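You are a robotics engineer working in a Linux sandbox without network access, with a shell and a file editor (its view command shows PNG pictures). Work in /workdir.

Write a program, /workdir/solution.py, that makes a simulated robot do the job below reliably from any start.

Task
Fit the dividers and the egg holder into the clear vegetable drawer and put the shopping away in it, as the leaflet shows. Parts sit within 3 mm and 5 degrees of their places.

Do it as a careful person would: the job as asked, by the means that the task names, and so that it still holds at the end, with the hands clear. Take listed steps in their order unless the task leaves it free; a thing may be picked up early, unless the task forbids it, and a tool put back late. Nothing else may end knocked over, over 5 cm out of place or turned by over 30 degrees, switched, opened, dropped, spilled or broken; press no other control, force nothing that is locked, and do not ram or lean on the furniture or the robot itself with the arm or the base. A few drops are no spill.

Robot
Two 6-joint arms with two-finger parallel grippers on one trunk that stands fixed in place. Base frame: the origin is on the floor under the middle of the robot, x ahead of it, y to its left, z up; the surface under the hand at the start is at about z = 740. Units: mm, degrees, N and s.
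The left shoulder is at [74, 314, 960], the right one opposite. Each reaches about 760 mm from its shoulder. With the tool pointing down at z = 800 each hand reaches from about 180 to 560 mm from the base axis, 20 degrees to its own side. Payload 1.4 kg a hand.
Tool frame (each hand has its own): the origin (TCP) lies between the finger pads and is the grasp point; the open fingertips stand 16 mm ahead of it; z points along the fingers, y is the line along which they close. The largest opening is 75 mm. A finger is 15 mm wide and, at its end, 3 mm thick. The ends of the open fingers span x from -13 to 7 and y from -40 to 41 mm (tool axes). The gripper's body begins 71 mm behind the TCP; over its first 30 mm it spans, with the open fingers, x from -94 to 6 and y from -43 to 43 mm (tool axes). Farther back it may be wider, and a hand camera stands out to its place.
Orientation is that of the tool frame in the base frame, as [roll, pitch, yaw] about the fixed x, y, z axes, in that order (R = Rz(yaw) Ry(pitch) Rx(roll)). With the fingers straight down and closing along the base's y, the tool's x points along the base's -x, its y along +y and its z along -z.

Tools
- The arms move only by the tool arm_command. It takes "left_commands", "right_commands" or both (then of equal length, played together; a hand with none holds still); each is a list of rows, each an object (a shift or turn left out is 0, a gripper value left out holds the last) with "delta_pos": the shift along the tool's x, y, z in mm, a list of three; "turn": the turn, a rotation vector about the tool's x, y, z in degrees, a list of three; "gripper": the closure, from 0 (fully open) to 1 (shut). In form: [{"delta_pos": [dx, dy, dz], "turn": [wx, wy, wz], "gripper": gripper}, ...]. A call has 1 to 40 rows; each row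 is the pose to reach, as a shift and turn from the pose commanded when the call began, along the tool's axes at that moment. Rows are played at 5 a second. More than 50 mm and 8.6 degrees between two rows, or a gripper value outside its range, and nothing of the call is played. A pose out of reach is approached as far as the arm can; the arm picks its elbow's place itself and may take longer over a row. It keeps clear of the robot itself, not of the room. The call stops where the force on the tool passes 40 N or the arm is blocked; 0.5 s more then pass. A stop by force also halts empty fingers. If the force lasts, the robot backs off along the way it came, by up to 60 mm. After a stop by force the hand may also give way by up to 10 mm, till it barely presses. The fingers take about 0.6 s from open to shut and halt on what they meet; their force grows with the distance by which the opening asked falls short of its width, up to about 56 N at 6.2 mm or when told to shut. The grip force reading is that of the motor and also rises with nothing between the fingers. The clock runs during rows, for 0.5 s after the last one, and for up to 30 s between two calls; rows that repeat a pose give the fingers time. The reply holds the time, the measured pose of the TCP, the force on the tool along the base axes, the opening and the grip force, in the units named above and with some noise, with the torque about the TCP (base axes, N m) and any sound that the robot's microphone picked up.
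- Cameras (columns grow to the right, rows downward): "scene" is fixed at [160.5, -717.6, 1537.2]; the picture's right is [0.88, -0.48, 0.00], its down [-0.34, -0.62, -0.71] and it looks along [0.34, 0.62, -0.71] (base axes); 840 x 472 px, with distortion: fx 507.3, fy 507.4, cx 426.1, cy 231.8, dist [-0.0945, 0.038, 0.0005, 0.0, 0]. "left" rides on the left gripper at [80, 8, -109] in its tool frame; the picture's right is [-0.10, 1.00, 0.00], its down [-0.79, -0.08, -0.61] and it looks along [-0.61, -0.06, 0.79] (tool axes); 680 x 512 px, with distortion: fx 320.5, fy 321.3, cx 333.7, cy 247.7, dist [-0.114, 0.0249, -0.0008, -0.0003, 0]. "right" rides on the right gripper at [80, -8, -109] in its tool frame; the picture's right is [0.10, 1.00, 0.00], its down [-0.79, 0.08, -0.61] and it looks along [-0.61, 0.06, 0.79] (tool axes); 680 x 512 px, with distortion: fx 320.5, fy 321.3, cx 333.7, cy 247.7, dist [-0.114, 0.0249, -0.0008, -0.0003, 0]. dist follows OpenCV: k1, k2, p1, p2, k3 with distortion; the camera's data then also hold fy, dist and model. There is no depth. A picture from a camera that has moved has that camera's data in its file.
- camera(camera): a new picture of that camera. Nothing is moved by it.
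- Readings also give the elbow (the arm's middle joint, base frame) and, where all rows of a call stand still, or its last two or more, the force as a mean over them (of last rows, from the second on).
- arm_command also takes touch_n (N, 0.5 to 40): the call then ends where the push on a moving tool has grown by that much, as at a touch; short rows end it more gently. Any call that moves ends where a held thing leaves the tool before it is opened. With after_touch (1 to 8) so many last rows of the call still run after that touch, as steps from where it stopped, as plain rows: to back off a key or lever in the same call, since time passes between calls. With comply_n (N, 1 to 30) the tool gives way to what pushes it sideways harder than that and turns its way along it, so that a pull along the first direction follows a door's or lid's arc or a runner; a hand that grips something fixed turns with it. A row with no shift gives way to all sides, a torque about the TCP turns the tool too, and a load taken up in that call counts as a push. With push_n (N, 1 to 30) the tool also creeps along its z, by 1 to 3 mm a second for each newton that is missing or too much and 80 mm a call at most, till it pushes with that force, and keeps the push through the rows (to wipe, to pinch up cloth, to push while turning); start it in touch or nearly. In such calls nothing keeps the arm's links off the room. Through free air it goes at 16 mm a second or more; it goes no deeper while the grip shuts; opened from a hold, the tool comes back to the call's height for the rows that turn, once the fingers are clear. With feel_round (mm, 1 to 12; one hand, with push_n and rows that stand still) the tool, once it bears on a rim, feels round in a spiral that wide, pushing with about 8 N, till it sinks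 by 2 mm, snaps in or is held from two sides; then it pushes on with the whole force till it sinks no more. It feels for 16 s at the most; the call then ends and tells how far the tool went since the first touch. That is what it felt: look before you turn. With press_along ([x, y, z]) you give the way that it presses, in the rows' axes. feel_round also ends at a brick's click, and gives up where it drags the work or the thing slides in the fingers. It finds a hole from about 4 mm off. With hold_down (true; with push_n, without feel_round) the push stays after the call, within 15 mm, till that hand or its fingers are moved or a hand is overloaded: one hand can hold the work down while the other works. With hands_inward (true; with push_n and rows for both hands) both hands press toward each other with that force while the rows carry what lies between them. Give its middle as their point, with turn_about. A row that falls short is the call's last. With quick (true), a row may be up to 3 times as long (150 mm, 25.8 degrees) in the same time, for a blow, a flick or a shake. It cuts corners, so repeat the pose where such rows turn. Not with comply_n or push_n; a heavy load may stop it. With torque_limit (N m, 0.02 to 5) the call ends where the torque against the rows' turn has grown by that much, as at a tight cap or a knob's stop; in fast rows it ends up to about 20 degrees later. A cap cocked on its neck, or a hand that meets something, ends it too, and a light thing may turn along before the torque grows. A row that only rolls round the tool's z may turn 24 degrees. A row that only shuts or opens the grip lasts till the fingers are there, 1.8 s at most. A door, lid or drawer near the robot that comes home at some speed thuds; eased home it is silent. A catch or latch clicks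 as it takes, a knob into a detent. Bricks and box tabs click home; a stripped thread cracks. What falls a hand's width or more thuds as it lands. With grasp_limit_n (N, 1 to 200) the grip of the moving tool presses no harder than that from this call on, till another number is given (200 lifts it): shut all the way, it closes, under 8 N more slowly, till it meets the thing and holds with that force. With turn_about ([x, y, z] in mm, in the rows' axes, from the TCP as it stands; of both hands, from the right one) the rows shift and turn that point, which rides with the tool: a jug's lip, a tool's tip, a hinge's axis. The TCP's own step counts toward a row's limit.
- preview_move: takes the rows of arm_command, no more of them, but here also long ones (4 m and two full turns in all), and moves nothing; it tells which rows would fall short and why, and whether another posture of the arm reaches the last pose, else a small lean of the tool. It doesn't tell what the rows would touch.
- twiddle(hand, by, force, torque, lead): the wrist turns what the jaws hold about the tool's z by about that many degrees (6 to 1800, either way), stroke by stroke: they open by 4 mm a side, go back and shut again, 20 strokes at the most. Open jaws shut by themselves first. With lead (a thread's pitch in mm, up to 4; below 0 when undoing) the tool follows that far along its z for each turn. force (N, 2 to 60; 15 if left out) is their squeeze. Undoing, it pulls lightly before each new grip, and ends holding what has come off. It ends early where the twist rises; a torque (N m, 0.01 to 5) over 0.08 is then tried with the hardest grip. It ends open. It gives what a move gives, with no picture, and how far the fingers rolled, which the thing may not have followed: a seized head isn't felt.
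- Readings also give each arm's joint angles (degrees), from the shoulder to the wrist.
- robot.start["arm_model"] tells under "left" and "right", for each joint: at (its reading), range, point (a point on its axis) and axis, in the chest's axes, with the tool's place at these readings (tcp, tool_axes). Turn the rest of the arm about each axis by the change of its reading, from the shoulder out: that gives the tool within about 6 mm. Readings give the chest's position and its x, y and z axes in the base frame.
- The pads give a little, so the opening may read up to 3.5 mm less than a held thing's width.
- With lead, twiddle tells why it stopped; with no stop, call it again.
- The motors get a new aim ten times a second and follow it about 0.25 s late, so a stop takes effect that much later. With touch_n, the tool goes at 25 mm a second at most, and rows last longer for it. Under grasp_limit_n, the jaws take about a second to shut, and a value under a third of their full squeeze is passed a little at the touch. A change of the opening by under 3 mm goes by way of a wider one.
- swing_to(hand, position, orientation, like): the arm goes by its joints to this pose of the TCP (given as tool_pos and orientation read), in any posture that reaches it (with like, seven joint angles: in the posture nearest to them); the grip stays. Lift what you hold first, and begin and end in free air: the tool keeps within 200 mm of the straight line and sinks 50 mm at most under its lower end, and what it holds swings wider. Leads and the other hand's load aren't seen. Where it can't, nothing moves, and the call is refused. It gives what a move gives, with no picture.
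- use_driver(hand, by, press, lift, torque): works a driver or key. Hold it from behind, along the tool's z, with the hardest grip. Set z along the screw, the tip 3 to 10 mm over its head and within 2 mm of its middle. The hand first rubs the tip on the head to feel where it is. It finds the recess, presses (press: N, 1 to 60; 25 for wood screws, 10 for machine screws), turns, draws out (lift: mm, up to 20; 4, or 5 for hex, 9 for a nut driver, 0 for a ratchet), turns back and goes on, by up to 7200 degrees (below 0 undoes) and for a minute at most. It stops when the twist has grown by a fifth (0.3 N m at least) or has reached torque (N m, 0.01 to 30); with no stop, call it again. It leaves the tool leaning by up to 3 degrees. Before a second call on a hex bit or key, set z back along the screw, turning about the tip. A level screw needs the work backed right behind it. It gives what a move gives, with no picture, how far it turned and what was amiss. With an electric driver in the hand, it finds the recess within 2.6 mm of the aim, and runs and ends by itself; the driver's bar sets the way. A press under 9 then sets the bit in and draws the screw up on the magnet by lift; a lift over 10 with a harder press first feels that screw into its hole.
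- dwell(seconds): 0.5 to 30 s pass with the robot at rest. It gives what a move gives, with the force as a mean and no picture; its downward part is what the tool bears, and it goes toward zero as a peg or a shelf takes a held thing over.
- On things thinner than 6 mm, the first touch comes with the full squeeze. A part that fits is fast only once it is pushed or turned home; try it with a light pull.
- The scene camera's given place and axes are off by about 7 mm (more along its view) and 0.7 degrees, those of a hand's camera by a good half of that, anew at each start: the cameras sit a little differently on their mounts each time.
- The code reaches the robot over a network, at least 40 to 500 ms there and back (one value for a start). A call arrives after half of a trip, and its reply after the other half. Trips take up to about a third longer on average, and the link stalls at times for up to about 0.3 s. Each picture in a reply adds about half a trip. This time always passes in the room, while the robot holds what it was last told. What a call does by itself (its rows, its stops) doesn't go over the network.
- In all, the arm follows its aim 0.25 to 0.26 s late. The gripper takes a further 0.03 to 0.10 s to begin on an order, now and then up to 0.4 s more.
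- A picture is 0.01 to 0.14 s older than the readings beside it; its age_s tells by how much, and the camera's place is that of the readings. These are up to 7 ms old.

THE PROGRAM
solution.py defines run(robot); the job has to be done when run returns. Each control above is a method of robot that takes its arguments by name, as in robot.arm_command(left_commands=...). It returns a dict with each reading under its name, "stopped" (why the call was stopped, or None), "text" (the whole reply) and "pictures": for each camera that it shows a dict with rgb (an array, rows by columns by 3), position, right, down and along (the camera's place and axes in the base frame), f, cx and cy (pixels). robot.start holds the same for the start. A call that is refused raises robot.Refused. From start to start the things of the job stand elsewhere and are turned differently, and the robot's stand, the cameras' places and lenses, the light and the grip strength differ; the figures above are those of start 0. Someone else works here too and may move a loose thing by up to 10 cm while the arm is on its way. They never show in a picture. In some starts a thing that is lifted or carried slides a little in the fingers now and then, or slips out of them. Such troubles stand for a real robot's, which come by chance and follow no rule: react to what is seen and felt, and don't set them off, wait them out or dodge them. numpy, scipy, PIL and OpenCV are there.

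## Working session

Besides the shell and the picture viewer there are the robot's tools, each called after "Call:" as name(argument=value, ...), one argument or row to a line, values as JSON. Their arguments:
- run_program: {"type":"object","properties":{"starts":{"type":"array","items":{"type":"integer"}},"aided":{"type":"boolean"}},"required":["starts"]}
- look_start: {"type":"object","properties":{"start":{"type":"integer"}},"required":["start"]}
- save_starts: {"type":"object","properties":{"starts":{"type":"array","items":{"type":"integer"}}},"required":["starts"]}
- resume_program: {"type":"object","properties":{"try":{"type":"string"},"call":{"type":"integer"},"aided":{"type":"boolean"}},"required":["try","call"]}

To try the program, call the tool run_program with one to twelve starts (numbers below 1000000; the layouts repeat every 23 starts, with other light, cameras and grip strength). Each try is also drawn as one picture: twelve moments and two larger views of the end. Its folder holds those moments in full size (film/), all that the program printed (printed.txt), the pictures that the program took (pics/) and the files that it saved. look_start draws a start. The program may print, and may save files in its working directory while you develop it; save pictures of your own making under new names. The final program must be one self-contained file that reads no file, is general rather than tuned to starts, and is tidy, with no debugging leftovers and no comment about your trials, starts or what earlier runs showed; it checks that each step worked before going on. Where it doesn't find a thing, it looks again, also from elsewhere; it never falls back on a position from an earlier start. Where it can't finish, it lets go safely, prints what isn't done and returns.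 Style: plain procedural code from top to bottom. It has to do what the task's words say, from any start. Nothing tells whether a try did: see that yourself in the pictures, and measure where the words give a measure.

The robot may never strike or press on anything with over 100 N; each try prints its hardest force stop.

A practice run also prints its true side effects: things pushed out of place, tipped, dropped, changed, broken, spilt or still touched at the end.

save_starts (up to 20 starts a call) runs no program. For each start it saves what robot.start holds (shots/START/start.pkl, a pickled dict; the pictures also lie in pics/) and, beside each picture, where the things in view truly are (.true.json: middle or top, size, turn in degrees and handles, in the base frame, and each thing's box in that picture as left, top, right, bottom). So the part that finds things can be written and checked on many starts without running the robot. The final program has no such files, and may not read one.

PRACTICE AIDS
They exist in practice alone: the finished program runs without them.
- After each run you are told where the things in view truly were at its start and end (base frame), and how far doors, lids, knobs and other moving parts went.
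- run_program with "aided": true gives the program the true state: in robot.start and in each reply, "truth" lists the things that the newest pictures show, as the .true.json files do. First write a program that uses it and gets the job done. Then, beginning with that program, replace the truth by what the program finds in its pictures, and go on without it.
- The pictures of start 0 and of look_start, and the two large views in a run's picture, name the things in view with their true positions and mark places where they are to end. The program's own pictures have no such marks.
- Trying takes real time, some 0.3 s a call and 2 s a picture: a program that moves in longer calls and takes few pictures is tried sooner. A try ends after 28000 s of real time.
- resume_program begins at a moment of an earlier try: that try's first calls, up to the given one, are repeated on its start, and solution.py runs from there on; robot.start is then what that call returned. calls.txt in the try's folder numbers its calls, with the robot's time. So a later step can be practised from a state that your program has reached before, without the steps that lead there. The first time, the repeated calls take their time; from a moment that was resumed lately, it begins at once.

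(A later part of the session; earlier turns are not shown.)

Call:
run_program(
  starts=[24,31,33,34,35,36,37,38],
  aided=true,
)

```text
start 24: the program ran to its end; ended at 79 s after 39 calls; force stops 0; side effects: none; picture: runs/017_start24/film.png
truly, at the start (base frame, mm): vegetable drawer middle [473.0, -38.0, 782.0], turned -90.0 degrees; long divider middle [289.0, -39.0, 780.0], turned -93.0 degrees; cross divider middle [253.0, 98.0, 780.0], turned -93.0 degrees; cross divider middle [240.0, -172.0, 780.0], turned -93.0 degrees; short divider middle [247.0, -37.0, 780.0], turned -93.0 degrees; egg holder middle [357.0, 304.0, 765.0], turned 174.0 degrees; brown egg middle [466.0, 222.0, 779.0], turned -92.0 degrees; brown egg middle [656.0, 318.0, 768.0], turned 91.0 degrees; brown egg middle [488.0, 442.0, 768.0], turned -142.0 degrees; brown egg middle [645.0, -31.0, 768.0], turned -1.0 degrees; brown egg middle [660.0, 250.0, 768.0], turned 121.0 degrees; brown egg middle [572.0, 436.0, 768.0], turned -32.0 degrees; mandarin middle [635.0, -541.0, 760.0], turned -63.0 degrees; mandarin middle [504.0, -565.0, 760.0], turned -158.0 degrees; mandarin middle [632.0, -298.0, 760.0], turned 65.0 degrees; mandarin middle [382.0, -472.0, 760.0], turned -167.0 degrees
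truly, at the end (base frame, mm): vegetable drawer middle [473.0, -38.0, 782.0], turned -90.0 degrees; short divider middle [247.0, -37.0, 780.0], turned -93.0 degrees; brown egg middle [466.0, 222.0, 779.0], turned -92.0 degrees; brown egg middle [656.0, 318.0, 768.0], turned 91.0 degrees; brown egg middle [488.0, 442.0, 768.0], turned -142.0 degrees; brown egg middle [645.0, -31.0, 768.0], turned -1.0 degrees; brown egg middle [660.0, 250.0, 768.0], turned 121.0 degrees; brown egg middle [572.0, 436.0, 768.0], turned -32.0 degrees; mandarin middle [635.0, -541.0, 760.0], turned -63.0 degrees; mandarin middle [504.0, -565.0, 760.0], turned -158.0 degrees; mandarin middle [632.0, -298.0, 760.0], turned 65.0 degrees; mandarin middle [382.0, -472.0, 760.0], turned -167.0 degrees; small rice cake pack middle [360.0, -332.0, 758.0], turned -89.0 degrees; yoghurt drink bottle middle [507.0, -430.0, 776.0], turned -80.0 degrees; small rice cake pack middle [273.0, -480.0, 758.0], turned 178.0 degrees; yoghurt drink bottle middle [548.0, -346.0, 776.0], turned 97.0 degrees

start 31: the program ran to its end; ended at 63 s after 39 calls; force stops 0; side effects: none; picture: runs/017_start31/film.png
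truly, at the start (base frame, mm): vegetable drawer middle [519.0, 29.0, 782.0], turned -87.0 degrees; long divider middle [355.0, 50.0, 780.0], turned -90.0 degrees; cross divider middle [313.0, 185.0, 780.0], turned -90.0 degrees; cross divider middle [313.0, -85.0, 780.0], turned -90.0 degrees; short divider middle [313.0, 50.0, 780.0], turned -90.0 degrees; egg holder middle [420.0, 421.0, 765.0], turned 2.0 degrees; brown egg middle [603.0, 550.0, 768.0], turned 79.0 degrees; brown egg middle [456.0, 299.0, 768.0], turned -56.0 degrees; brown egg middle [703.0, 303.0, 768.0], turned -78.0 degrees; brown egg middle [607.0, 304.0, 779.0], turned -91.0 degrees; brown egg middle [703.0, 483.0, 768.0], turned 98.0 degrees; brown egg middle [470.0, 541.0, 768.0], turned -170.0 degrees; mandarin middle [773.0, -286.0, 760.0], turned -100.0 degrees; mandarin middle [654.0, -256.0, 760.0], turned 142.0 degrees; mandarin middle [650.0, -360.0, 760.0], turned -61.0 degrees; mandarin middle [477.0, -225.0, 760.0], turned 69.0 degrees
truly, at the end (base frame, mm): vegetable drawer middle [519.0, 29.0, 782.0], turned -87.0 degrees; long divider middle [355.0, 50.0, 780.0], turned -90.0 degrees; cross divider middle [313.0, 185.0, 780.0], turned -90.0 degrees; cross divider middle [313.0, -85.0, 780.0], turned -90.0 degrees; short divider middle [313.0, 50.0, 780.0], turned -90.0 degrees; egg holder middle [420.0, 421.0, 765.0], turned 2.0 degrees; brown egg middle [603.0, 550.0, 768.0], turned 79.0 degrees; brown egg middle [456.0, 299.0, 768.0], turned -56.0 degrees; brown egg middle [703.0, 303.0, 768.0], turned -78.0 degrees; brown egg middle [607.0, 304.0, 779.0], turned -91.0 degrees; brown egg middle [703.0, 483.0, 768.0], turned 98.0 degrees; brown egg middle [470.0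, 541.0, 768.0], turned -170.0 degrees; mandarin middle [773.0, -286.0, 760.0], turned -100.0 degrees; mandarin middle [654.0, -256.0, 760.0], turned 142.0 degrees; mandarin middle [650.0, -360.0, 760.0], turned -61.0 degrees; mandarin middle [477.0, -225.0, 760.0], turned 69.0 degrees

start 33: the program ran to its end; ended at 67 s after 39 calls; force stops 0; side effects: none; picture: runs/017_start33/film.png
truly, at the start (base frame, mm): vegetable drawer middle [470.0, -119.0, 782.0], turned -88.0 degrees; long divider middle [281.0, -100.0, 780.0], turned -90.0 degrees; cross divider middle [240.0, 35.0, 780.0], turned -90.0 degrees; cross divider middle [238.0, -235.0, 780.0], turned -90.0 degrees; short divider middle [239.0, -100.0, 780.0], turned -90.0 degrees; egg holder middle [382.0, 258.0, 765.0], turned -177.0 degrees; brown egg middle [502.0, 174.0, 779.0], turned -90.0 degrees; brown egg middle [502.0, 240.0, 779.0], turned -90.0 degrees; brown egg middle [432.0, 137.0, 768.0], turned -76.0 degrees; brown egg middle [667.0, 308.0, 768.0], turned 120.0 degrees; brown egg middle [434.0, 385.0, 768.0], turned -99.0 degrees; brown egg middle [646.0, 205.0, 768.0], turned 175.0 degrees; mandarin middle [685.0, -480.0, 760.0], turned -35.0 degrees; mandarin middle [592.0, -417.0, 760.0], turned -81.0 degrees; mandarin middle [456.0, -373.0, 760.0], turned 83.0 degrees; mandarin middle [286.0, -589.0, 760.0], turned 137.0 degrees
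truly, at the end (base frame, mm): vegetable drawer middle [470.0, -119.0, 782.0], turned -88.0 degrees; long divider middle [281.0, -100.0, 780.0], turned -90.0 degrees; cross divider middle [240.0, 35.0, 780.0], turned -90.0 degrees; cross divider middle [238.0, -235.0, 780.0], turned -90.0 degrees; short divider middle [239.0, -100.0, 780.0], turned -90.0 degrees; egg holder middle [382.0, 258.0, 765.0], turned -177.0 degrees; brown egg middle [502.0, 174.0, 779.0], turned -90.0 degrees; brown egg middle [502.0, 240.0, 779.0], turned -90.0 degrees; brown egg middle [432.0, 137.0, 768.0], turned -76.0 degrees; brown egg middle [667.0, 308.0, 768.0], turned 120.0 degrees; brown egg middle [434.0, 385.0, 768.0], turned -99.0 degrees; brown egg middle [646.0, 205.0, 768.0], turned 175.0 degrees; mandarin middle [685.0, -480.0, 760.0], turned -35.0 degrees; mandarin middle [592.0, -417.0, 760.0], turned -81.0 degrees; mandarin middle [456.0, -373.0, 760.0], turned 83.0 degrees; mandarin middle [286.0, -589.0, 760.0], turned 137.0 degrees

start 34: the program ran to its end; ended at 62 s after 39 calls; force stops 0; side effects: none; picture: runs/017_start34/film.png
truly, at the start (base frame, mm): vegetable drawer middle [473.0, -62.0, 782.0], turned -89.0 degrees; long divider middle [310.0, -47.0, 780.0], turned -90.0 degrees; cross divider middle [269.0, 88.0, 780.0], turned -90.0 degrees; cross divider middle [268.0, -182.0, 780.0], turned -90.0 degrees; short divider middle [268.0, -47.0, 780.0], turned -90.0 degrees; egg holder middle [381.0, 297.0, 765.0], turned -5.0 degrees; brown egg middle [642.0, 162.0, 768.0], turned -100.0 degrees; brown egg middle [492.0, 294.0, 779.0], turned -91.0 degrees; brown egg middle [636.0, 419.0, 768.0], turned -104.0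 degrees; brown egg middle [650.0, 255.0, 768.0], turned -76.0 degrees; brown egg middle [505.0, 442.0, 768.0], turned -19.0 degrees; brown egg middle [654.0, 341.0, 768.0], turned -99.0 degrees; mandarin middle [632.0, -494.0, 760.0], turned -177.0 degrees; mandarin middle [700.0, -357.0, 760.0], turned 49.0 degrees; mandarin middle [553.0, -567.0, 760.0], turned -75.0 degrees; mandarin middle [557.0, -337.0, 760.0], turned 46.0 degrees
truly, at the end (base frame, mm): vegetable drawer middle [473.0, -62.0, 782.0], turned -89.0 degrees; long divider middle [310.0, -47.0, 780.0], turned -90.0 degrees; cross divider middle [269.0, 88.0, 780.0], turned -90.0 degrees; cross divider middle [268.0, -182.0, 780.0], turned -90.0 degrees; short divider middle [268.0, -47.0, 780.0], turned -90.0 degrees; egg holder middle [381.0, 297.0, 765.0], turned -5.0 degrees; brown egg middle [642.0, 162.0, 768.0], turned -100.0 degrees; brown egg middle [492.0, 294.0, 779.0], turned -91.0 degrees; brown egg middle [636.0, 419.0, 768.0], turned -104.0 degrees; brown egg middle [650.0, 255.0, 768.0], turned -76.0 degrees; brown egg middle [505.0, 442.0, 768.0], turned -19.0 degrees; brown egg middle [654.0, 341.0, 768.0], turned -99.0 degrees; mandarin middle [632.0, -494.0, 760.0], turned -177.0 degrees; mandarin middle [700.0, -357.0, 760.0], turned 49.0 degrees; mandarin middle [553.0, -567.0, 760.0], turned -75.0 degrees; mandarin middle [557.0, -337.0, 760.0], turned 46.0 degrees

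start 35: the program ran to its end; ended at 67 s after 39 calls; force stops 0; side effects: none; picture: runs/017_start35/film.png
truly, at the start (base frame, mm): vegetable drawer middle [468.0, -49.0, 782.0], turned -90.0 degrees; long divider middle [291.0, -78.0, 780.0], turned -93.0 degrees; cross divider middle [257.0, 59.0, 780.0], turned -93.0 degrees; cross divider middle [242.0, -211.0, 780.0], turned -93.0 degrees; short divider middle [249.0, -76.0, 780.0], turned -93.0 degrees; egg holder middle [372.0, 259.0, 765.0], turned -19.0 degrees; brown egg middle [499.0, 211.0, 779.0], turned -88.0 degrees; brown egg middle [640.0, 378.0, 768.0], turned 95.0 degrees; brown egg middle [412.0, 427.0, 768.0], turned -120.0 degrees; brown egg middle [650.0, 315.0, 768.0], turned -88.0 degrees; brown egg middle [596.0, 443.0, 768.0], turned -7.0 degrees; brown egg middle [530.0, 443.0, 768.0], turned 83.0 degrees; mandarin middle [568.0, -341.0, 760.0], turned 156.0 degrees; mandarin middle [278.0, -551.0, 760.0], turned 154.0 degrees; mandarin middle [712.0, -355.0, 760.0], turned -43.0 degrees; mandarin middle [369.0, -584.0, 760.0], turned 161.0 degrees
truly, at the end (base frame, mm): vegetable drawer middle [468.0, -49.0, 782.0], turned -90.0 degrees; long divider middle [291.0, -78.0, 780.0], turned -93.0 degrees; cross divider middle [257.0, 59.0, 780.0], turned -93.0 degrees; cross divider middle [242.0, -211.0, 780.0], turned -93.0 degrees; short divider middle [249.0, -76.0, 780.0], turned -93.0 degrees; egg holder middle [372.0, 259.0, 765.0], turned -19.0 degrees; brown egg middle [499.0, 211.0, 779.0], turned -88.0 degrees; brown egg middle [640.0, 378.0, 768.0], turned 95.0 degrees; brown egg middle [412.0, 427.0, 768.0], turned -120.0 degrees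; brown egg middle [650.0, 315.0, 768.0], turned -88.0 degrees; brown egg middle [596.0, 443.0, 768.0], turned -7.0 degrees; brown egg middle [530.0, 443.0, 768.0], turned 83.0 degrees; mandarin middle [568.0, -341.0, 760.0], turned 156.0 degrees; mandarin middle [278.0, -551.0, 760.0], turned 154.0 degrees; mandarin middle [712.0, -355.0, 760.0], turned -43.0 degrees; mandarin middle [369.0, -584.0, 760.0], turned 161.0 degrees

start 36: the program ran to its end; ended at 71 s after 39 calls; force stops 0; side effects: none; picture: runs/017_start36/film.png
truly, at the start (base frame, mm): vegetable drawer middle [472.0, -81.0, 782.0], turned -86.0 degrees; long divider middle [297.0, -88.0, 780.0], turned -89.0 degrees; cross divider middle [253.0, 46.0, 780.0], turned -89.0 degrees; cross divider middle [257.0, -224.0, 780.0], turned -89.0 degrees; short divider middle [255.0, -89.0, 780.0], turned -89.0 degrees; egg holder middle [392.0, 222.0, 765.0], turned -4.0 degrees; brown egg middle [502.0, 174.0, 779.0], turned -90.0 degrees; brown egg middle [584.0, 389.0, 768.0], turned -101.0 degrees; brown egg middle [421.0, 387.0, 768.0], turned 131.0 degrees; brown egg middle [568.0, 174.0, 779.0], turned -90.0 degrees; brown egg middle [633.0, 169.0, 768.0], turned -89.0 degrees; brown egg middle [646.0, 322.0, 768.0], turned 149.0 degrees; mandarin middle [654.0, -406.0, 760.0], turned -163.0 degrees; mandarin middle [531.0, -473.0, 760.0], turned -54.0 degrees; mandarin middle [748.0, -546.0, 760.0], turned -138.0 degrees; mandarin middle [511.0, -599.0, 760.0], turned 121.0 degrees
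truly, at the end (base frame, mm): vegetable drawer middle [472.0, -81.0, 782.0], turned -86.0 degrees; long divider middle [297.0, -88.0, 780.0], turned -89.0 degrees; cross divider middle [253.0, 46.0, 780.0], turned -89.0 degrees; cross divider middle [257.0, -224.0, 780.0], turned -89.0 degrees; short divider middle [255.0, -89.0, 780.0], turned -89.0 degrees; egg holder middle [392.0, 222.0, 765.0], turned -4.0 degrees; brown egg middle [502.0, 174.0, 779.0], turned -90.0 degrees; brown egg middle [584.0, 389.0, 768.0], turned -101.0 degrees; brown egg middle [421.0, 387.0, 768.0], turned 131.0 degrees; brown egg middle [568.0, 174.0, 779.0], turned -90.0 degrees; brown egg middle [633.0, 169.0, 768.0], turned -89.0 degrees; brown egg middle [646.0, 322.0, 768.0], turned 149.0 degrees; mandarin middle [654.0, -406.0, 760.0], turned -163.0 degrees; mandarin middle [531.0, -473.0, 760.0], turned -54.0 degrees; mandarin middle [748.0, -546.0, 760.0], turned -138.0 degrees; mandarin middle [511.0, -599.0, 760.0], turned 121.0 degrees

start 37: the program ran to its end; ended at 81 s after 39 calls; force stops 0; side effects: none; picture: runs/017_start37/film.png
truly, at the start (base frame, mm): vegetable drawer middle [492.0, 29.0, 782.0], turned -87.0 degrees; long divider middle [290.0, 67.0, 780.0], turned -89.0 degrees; cross divider middle [247.0, 201.0, 780.0], turned -89.0 degrees; cross divider middle [249.0, -69.0, 780.0], turned -89.0 degrees; short divider middle [248.0, 66.0, 780.0], turned -89.0 degrees; egg holder middle [362.0, 371.0, 765.0], turned -1.0 degrees; brown egg middle [658.0, 453.0, 768.0], turned 116.0 degrees; brown egg middle [636.0, 280.0, 768.0], turned -172.0 degrees; brown egg middle [338.0, 495.0, 768.0], turned -88.0 degrees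; brown egg middle [659.0, 349.0, 768.0], turned -13.0 degrees; brown egg middle [555.0, 376.0, 779.0], turned -94.0 degrees; brown egg middle [510.0, 546.0, 768.0], turned 49.0 degrees; mandarin middle [522.0, -237.0, 760.0], turned -22.0 degrees; mandarin middle [603.0, -216.0, 760.0], turned -12.0 degrees; mandarin middle [614.0, -347.0, 760.0], turned 144.0 degrees; mandarin middle [479.0, -332.0, 760.0], turned -152.0 degrees
truly, at the end (base frame, mm): vegetable drawer middle [492.0, 29.0, 782.0], turned -87.0 degrees; long divider middle [290.0, 67.0, 780.0], turned -89.0 degrees; cross divider middle [247.0, 201.0, 780.0], turned -89.0 degrees; cross divider middle [249.0, -69.0, 780.0], turned -89.0 degrees; egg holder middle [362.0, 371.0, 765.0], turned -1.0 degrees; brown egg middle [658.0, 453.0, 768.0], turned 116.0 degrees; brown egg middle [636.0, 280.0, 768.0], turned -172.0 degrees; brown egg middle [338.0, 495.0, 768.0], turned -88.0 degrees; brown egg middle [659.0, 349.0, 768.0], turned -13.0 degrees; brown egg middle [555.0, 376.0, 779.0], turned -94.0 degrees; brown egg middle [510.0, 546.0, 768.0], turned 49.0 degrees; mandarin middle [522.0, -237.0, 760.0], turned -22.0 degrees; mandarin middle [603.0, -216.0, 760.0], turned -12.0 degrees; mandarin middle [614.0, -347.0, 760.0], turned 144.0 degrees; mandarin middle [479.0, -332.0, 760.0], turned -152.0 degrees; yoghurt drink bottle middle [475.0, -423.0, 776.0], turned -107.0 degrees

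start 38: the program ran to its end; ended at 73 s after 39 calls; force stops 0; side effects: none; picture: runs/017_start38/film.png
truly, at the start (base frame, mm): vegetable drawer middle [515.0, -14.0, 782.0], turned -91.0 degrees; long divider middle [331.0, -4.0, 780.0], turned -96.0 degrees; cross divider middle [304.0, 135.0, 780.0], turned -96.0 degrees; cross divider middle [274.0, -133.0, 780.0], turned -96.0 degrees; short divider middle [289.0, 1.0, 780.0], turned -96.0 degrees; egg holder middle [387.0, 326.0, 765.0], turned -179.0 degrees; brown egg middle [647.0, 305.0, 768.0], turned 143.0 degrees; brown egg middle [502.0, 340.0, 779.0], turned -90.0 degrees; brown egg middle [651.0, 394.0, 768.0], turned 44.0 degrees; brown egg middle [568.0, 274.0, 779.0], turned -90.0 degrees; brown egg middle [523.0, 482.0, 768.0], turned 166.0 degrees; brown egg middle [404.0, 454.0, 768.0], turned 103.0 degrees; mandarin middle [609.0, -547.0, 760.0], turned -42.0 degrees; mandarin middle [635.0, -329.0, 760.0], turned -125.0 degrees; mandarin middle [489.0, -284.0, 760.0], turned -177.0 degrees; mandarin middle [327.0, -498.0, 760.0], turned 152.0 degrees
truly, at the end (base frame, mm): vegetable drawer middle [515.0, -14.0, 782.0], turned -91.0 degrees; long divider middle [331.0, -4.0, 780.0], turned -96.0 degrees; cross divider middle [304.0, 135.0, 780.0], turned -96.0 degrees; cross divider middle [274.0, -133.0, 780.0], turned -96.0 degrees; short divider middle [289.0, 1.0, 780.0], turned -96.0 degrees; egg holder middle [387.0, 326.0, 765.0], turned -179.0 degrees; brown egg middle [647.0, 305.0, 768.0], turned 143.0 degrees; brown egg middle [502.0, 340.0, 779.0], turned -90.0 degrees; brown egg middle [651.0, 394.0, 768.0], turned 44.0 degrees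; brown egg middle [568.0, 274.0, 779.0], turned -90.0 degrees; brown egg middle [523.0, 482.0, 768.0], turned 166.0 degrees; brown egg middle [404.0, 454.0, 768.0], turned 103.0 degrees; mandarin middle [609.0, -547.0, 760.0], turned -42.0 degrees; mandarin middle [635.0, -329.0, 760.0], turned -125.0 degrees; mandarin middle [489.0, -284.0, 760.0], turned -177.0 degrees; mandarin middle [327.0, -498.0, 760.0], turned 152.0 degrees
```

```bash
cd /workdir; ls; ls dev dev/src runs; wc dev/src/*.py
```

```text
dev
pics
runs
shots
solution.py
start0
view
dev:
ba.pkl
ba.py
ba2.py
ba_finger.py
base0.py
build.py
cam.py
close0.pkl
debug.py
fake.py
fit0.py
kin.py
lay_0.pkl
lay_1.pkl
lay_10.pkl
lay_13.pkl
lay_17.pkl
lay_2.pkl
lay_20.pkl
lay_3.pkl
lay_6.pkl
lay_7.pkl
lay_8.pkl
lib.py
meas0.py
mont.py
plot.py
poses0.pkl
poses3.pkl
poses7.pkl
prep.py
prep_006_0.pkl
prep_006_3.pkl
prep_006_7.pkl
prep_007_0.pkl
prep_011_1.pkl
prep_011_10.pkl
prep_011_13.pkl
prep_011_17.pkl
prep_011_2.pkl
prep_011_20.pkl
prep_011_6.pkl
prep_011_8.pkl
rectgrip.py
reg.py
reg2.py
reg3.py
reg4.py
regdata.pkl
replay.py
show.py
src
sub.py
survey.py
t1.py
t10.py
t11.py
t12.py
t2.py
t3.py
t4.py
t5.py
t6.py
t7.py
t8.py
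t9.py
truth.py
x_fric.py
x_sweep.py

dev/src:
10_geometry.py
20_shapes.py
30_filter.py
40_vision.py
50_plan.py
55_places.py
60_motion.py
70_survey.py
80_job.py

runs:
002_start1
004_start0
005_start0
006_start0
006_start3
006_start7
007_start0
008_start3
009_start3
010_start3
011_start1
011_start10
011_start13
011_start17
011_start2
011_start20
011_start6
011_start8
012_start0
012_start1
013_start3
014_start3
015_start3
016_start0
016_start2
016_start3
016_start4
016_start5
016_start6
016_start7
016_start9
017_start24
017_start31
017_start33
017_start34
017_start35
017_start36
017_start37
017_start38
  170   895  6258 dev/src/10_geometry.py
  284  1991 14643 dev/src/20_shapes.py
  171   874  7171 dev/src/30_filter.py
  400  2598 20478 dev/src/40_vision.py
  235  1698 12835 dev/src/50_plan.py
  112   867  6258 dev/src/55_places.py
  134   685  5344 dev/src/60_motion.py
   95   539  4534 dev/src/70_survey.py
  267  1475 12014 dev/src/80_job.py
 1868 11622 89535 total
```

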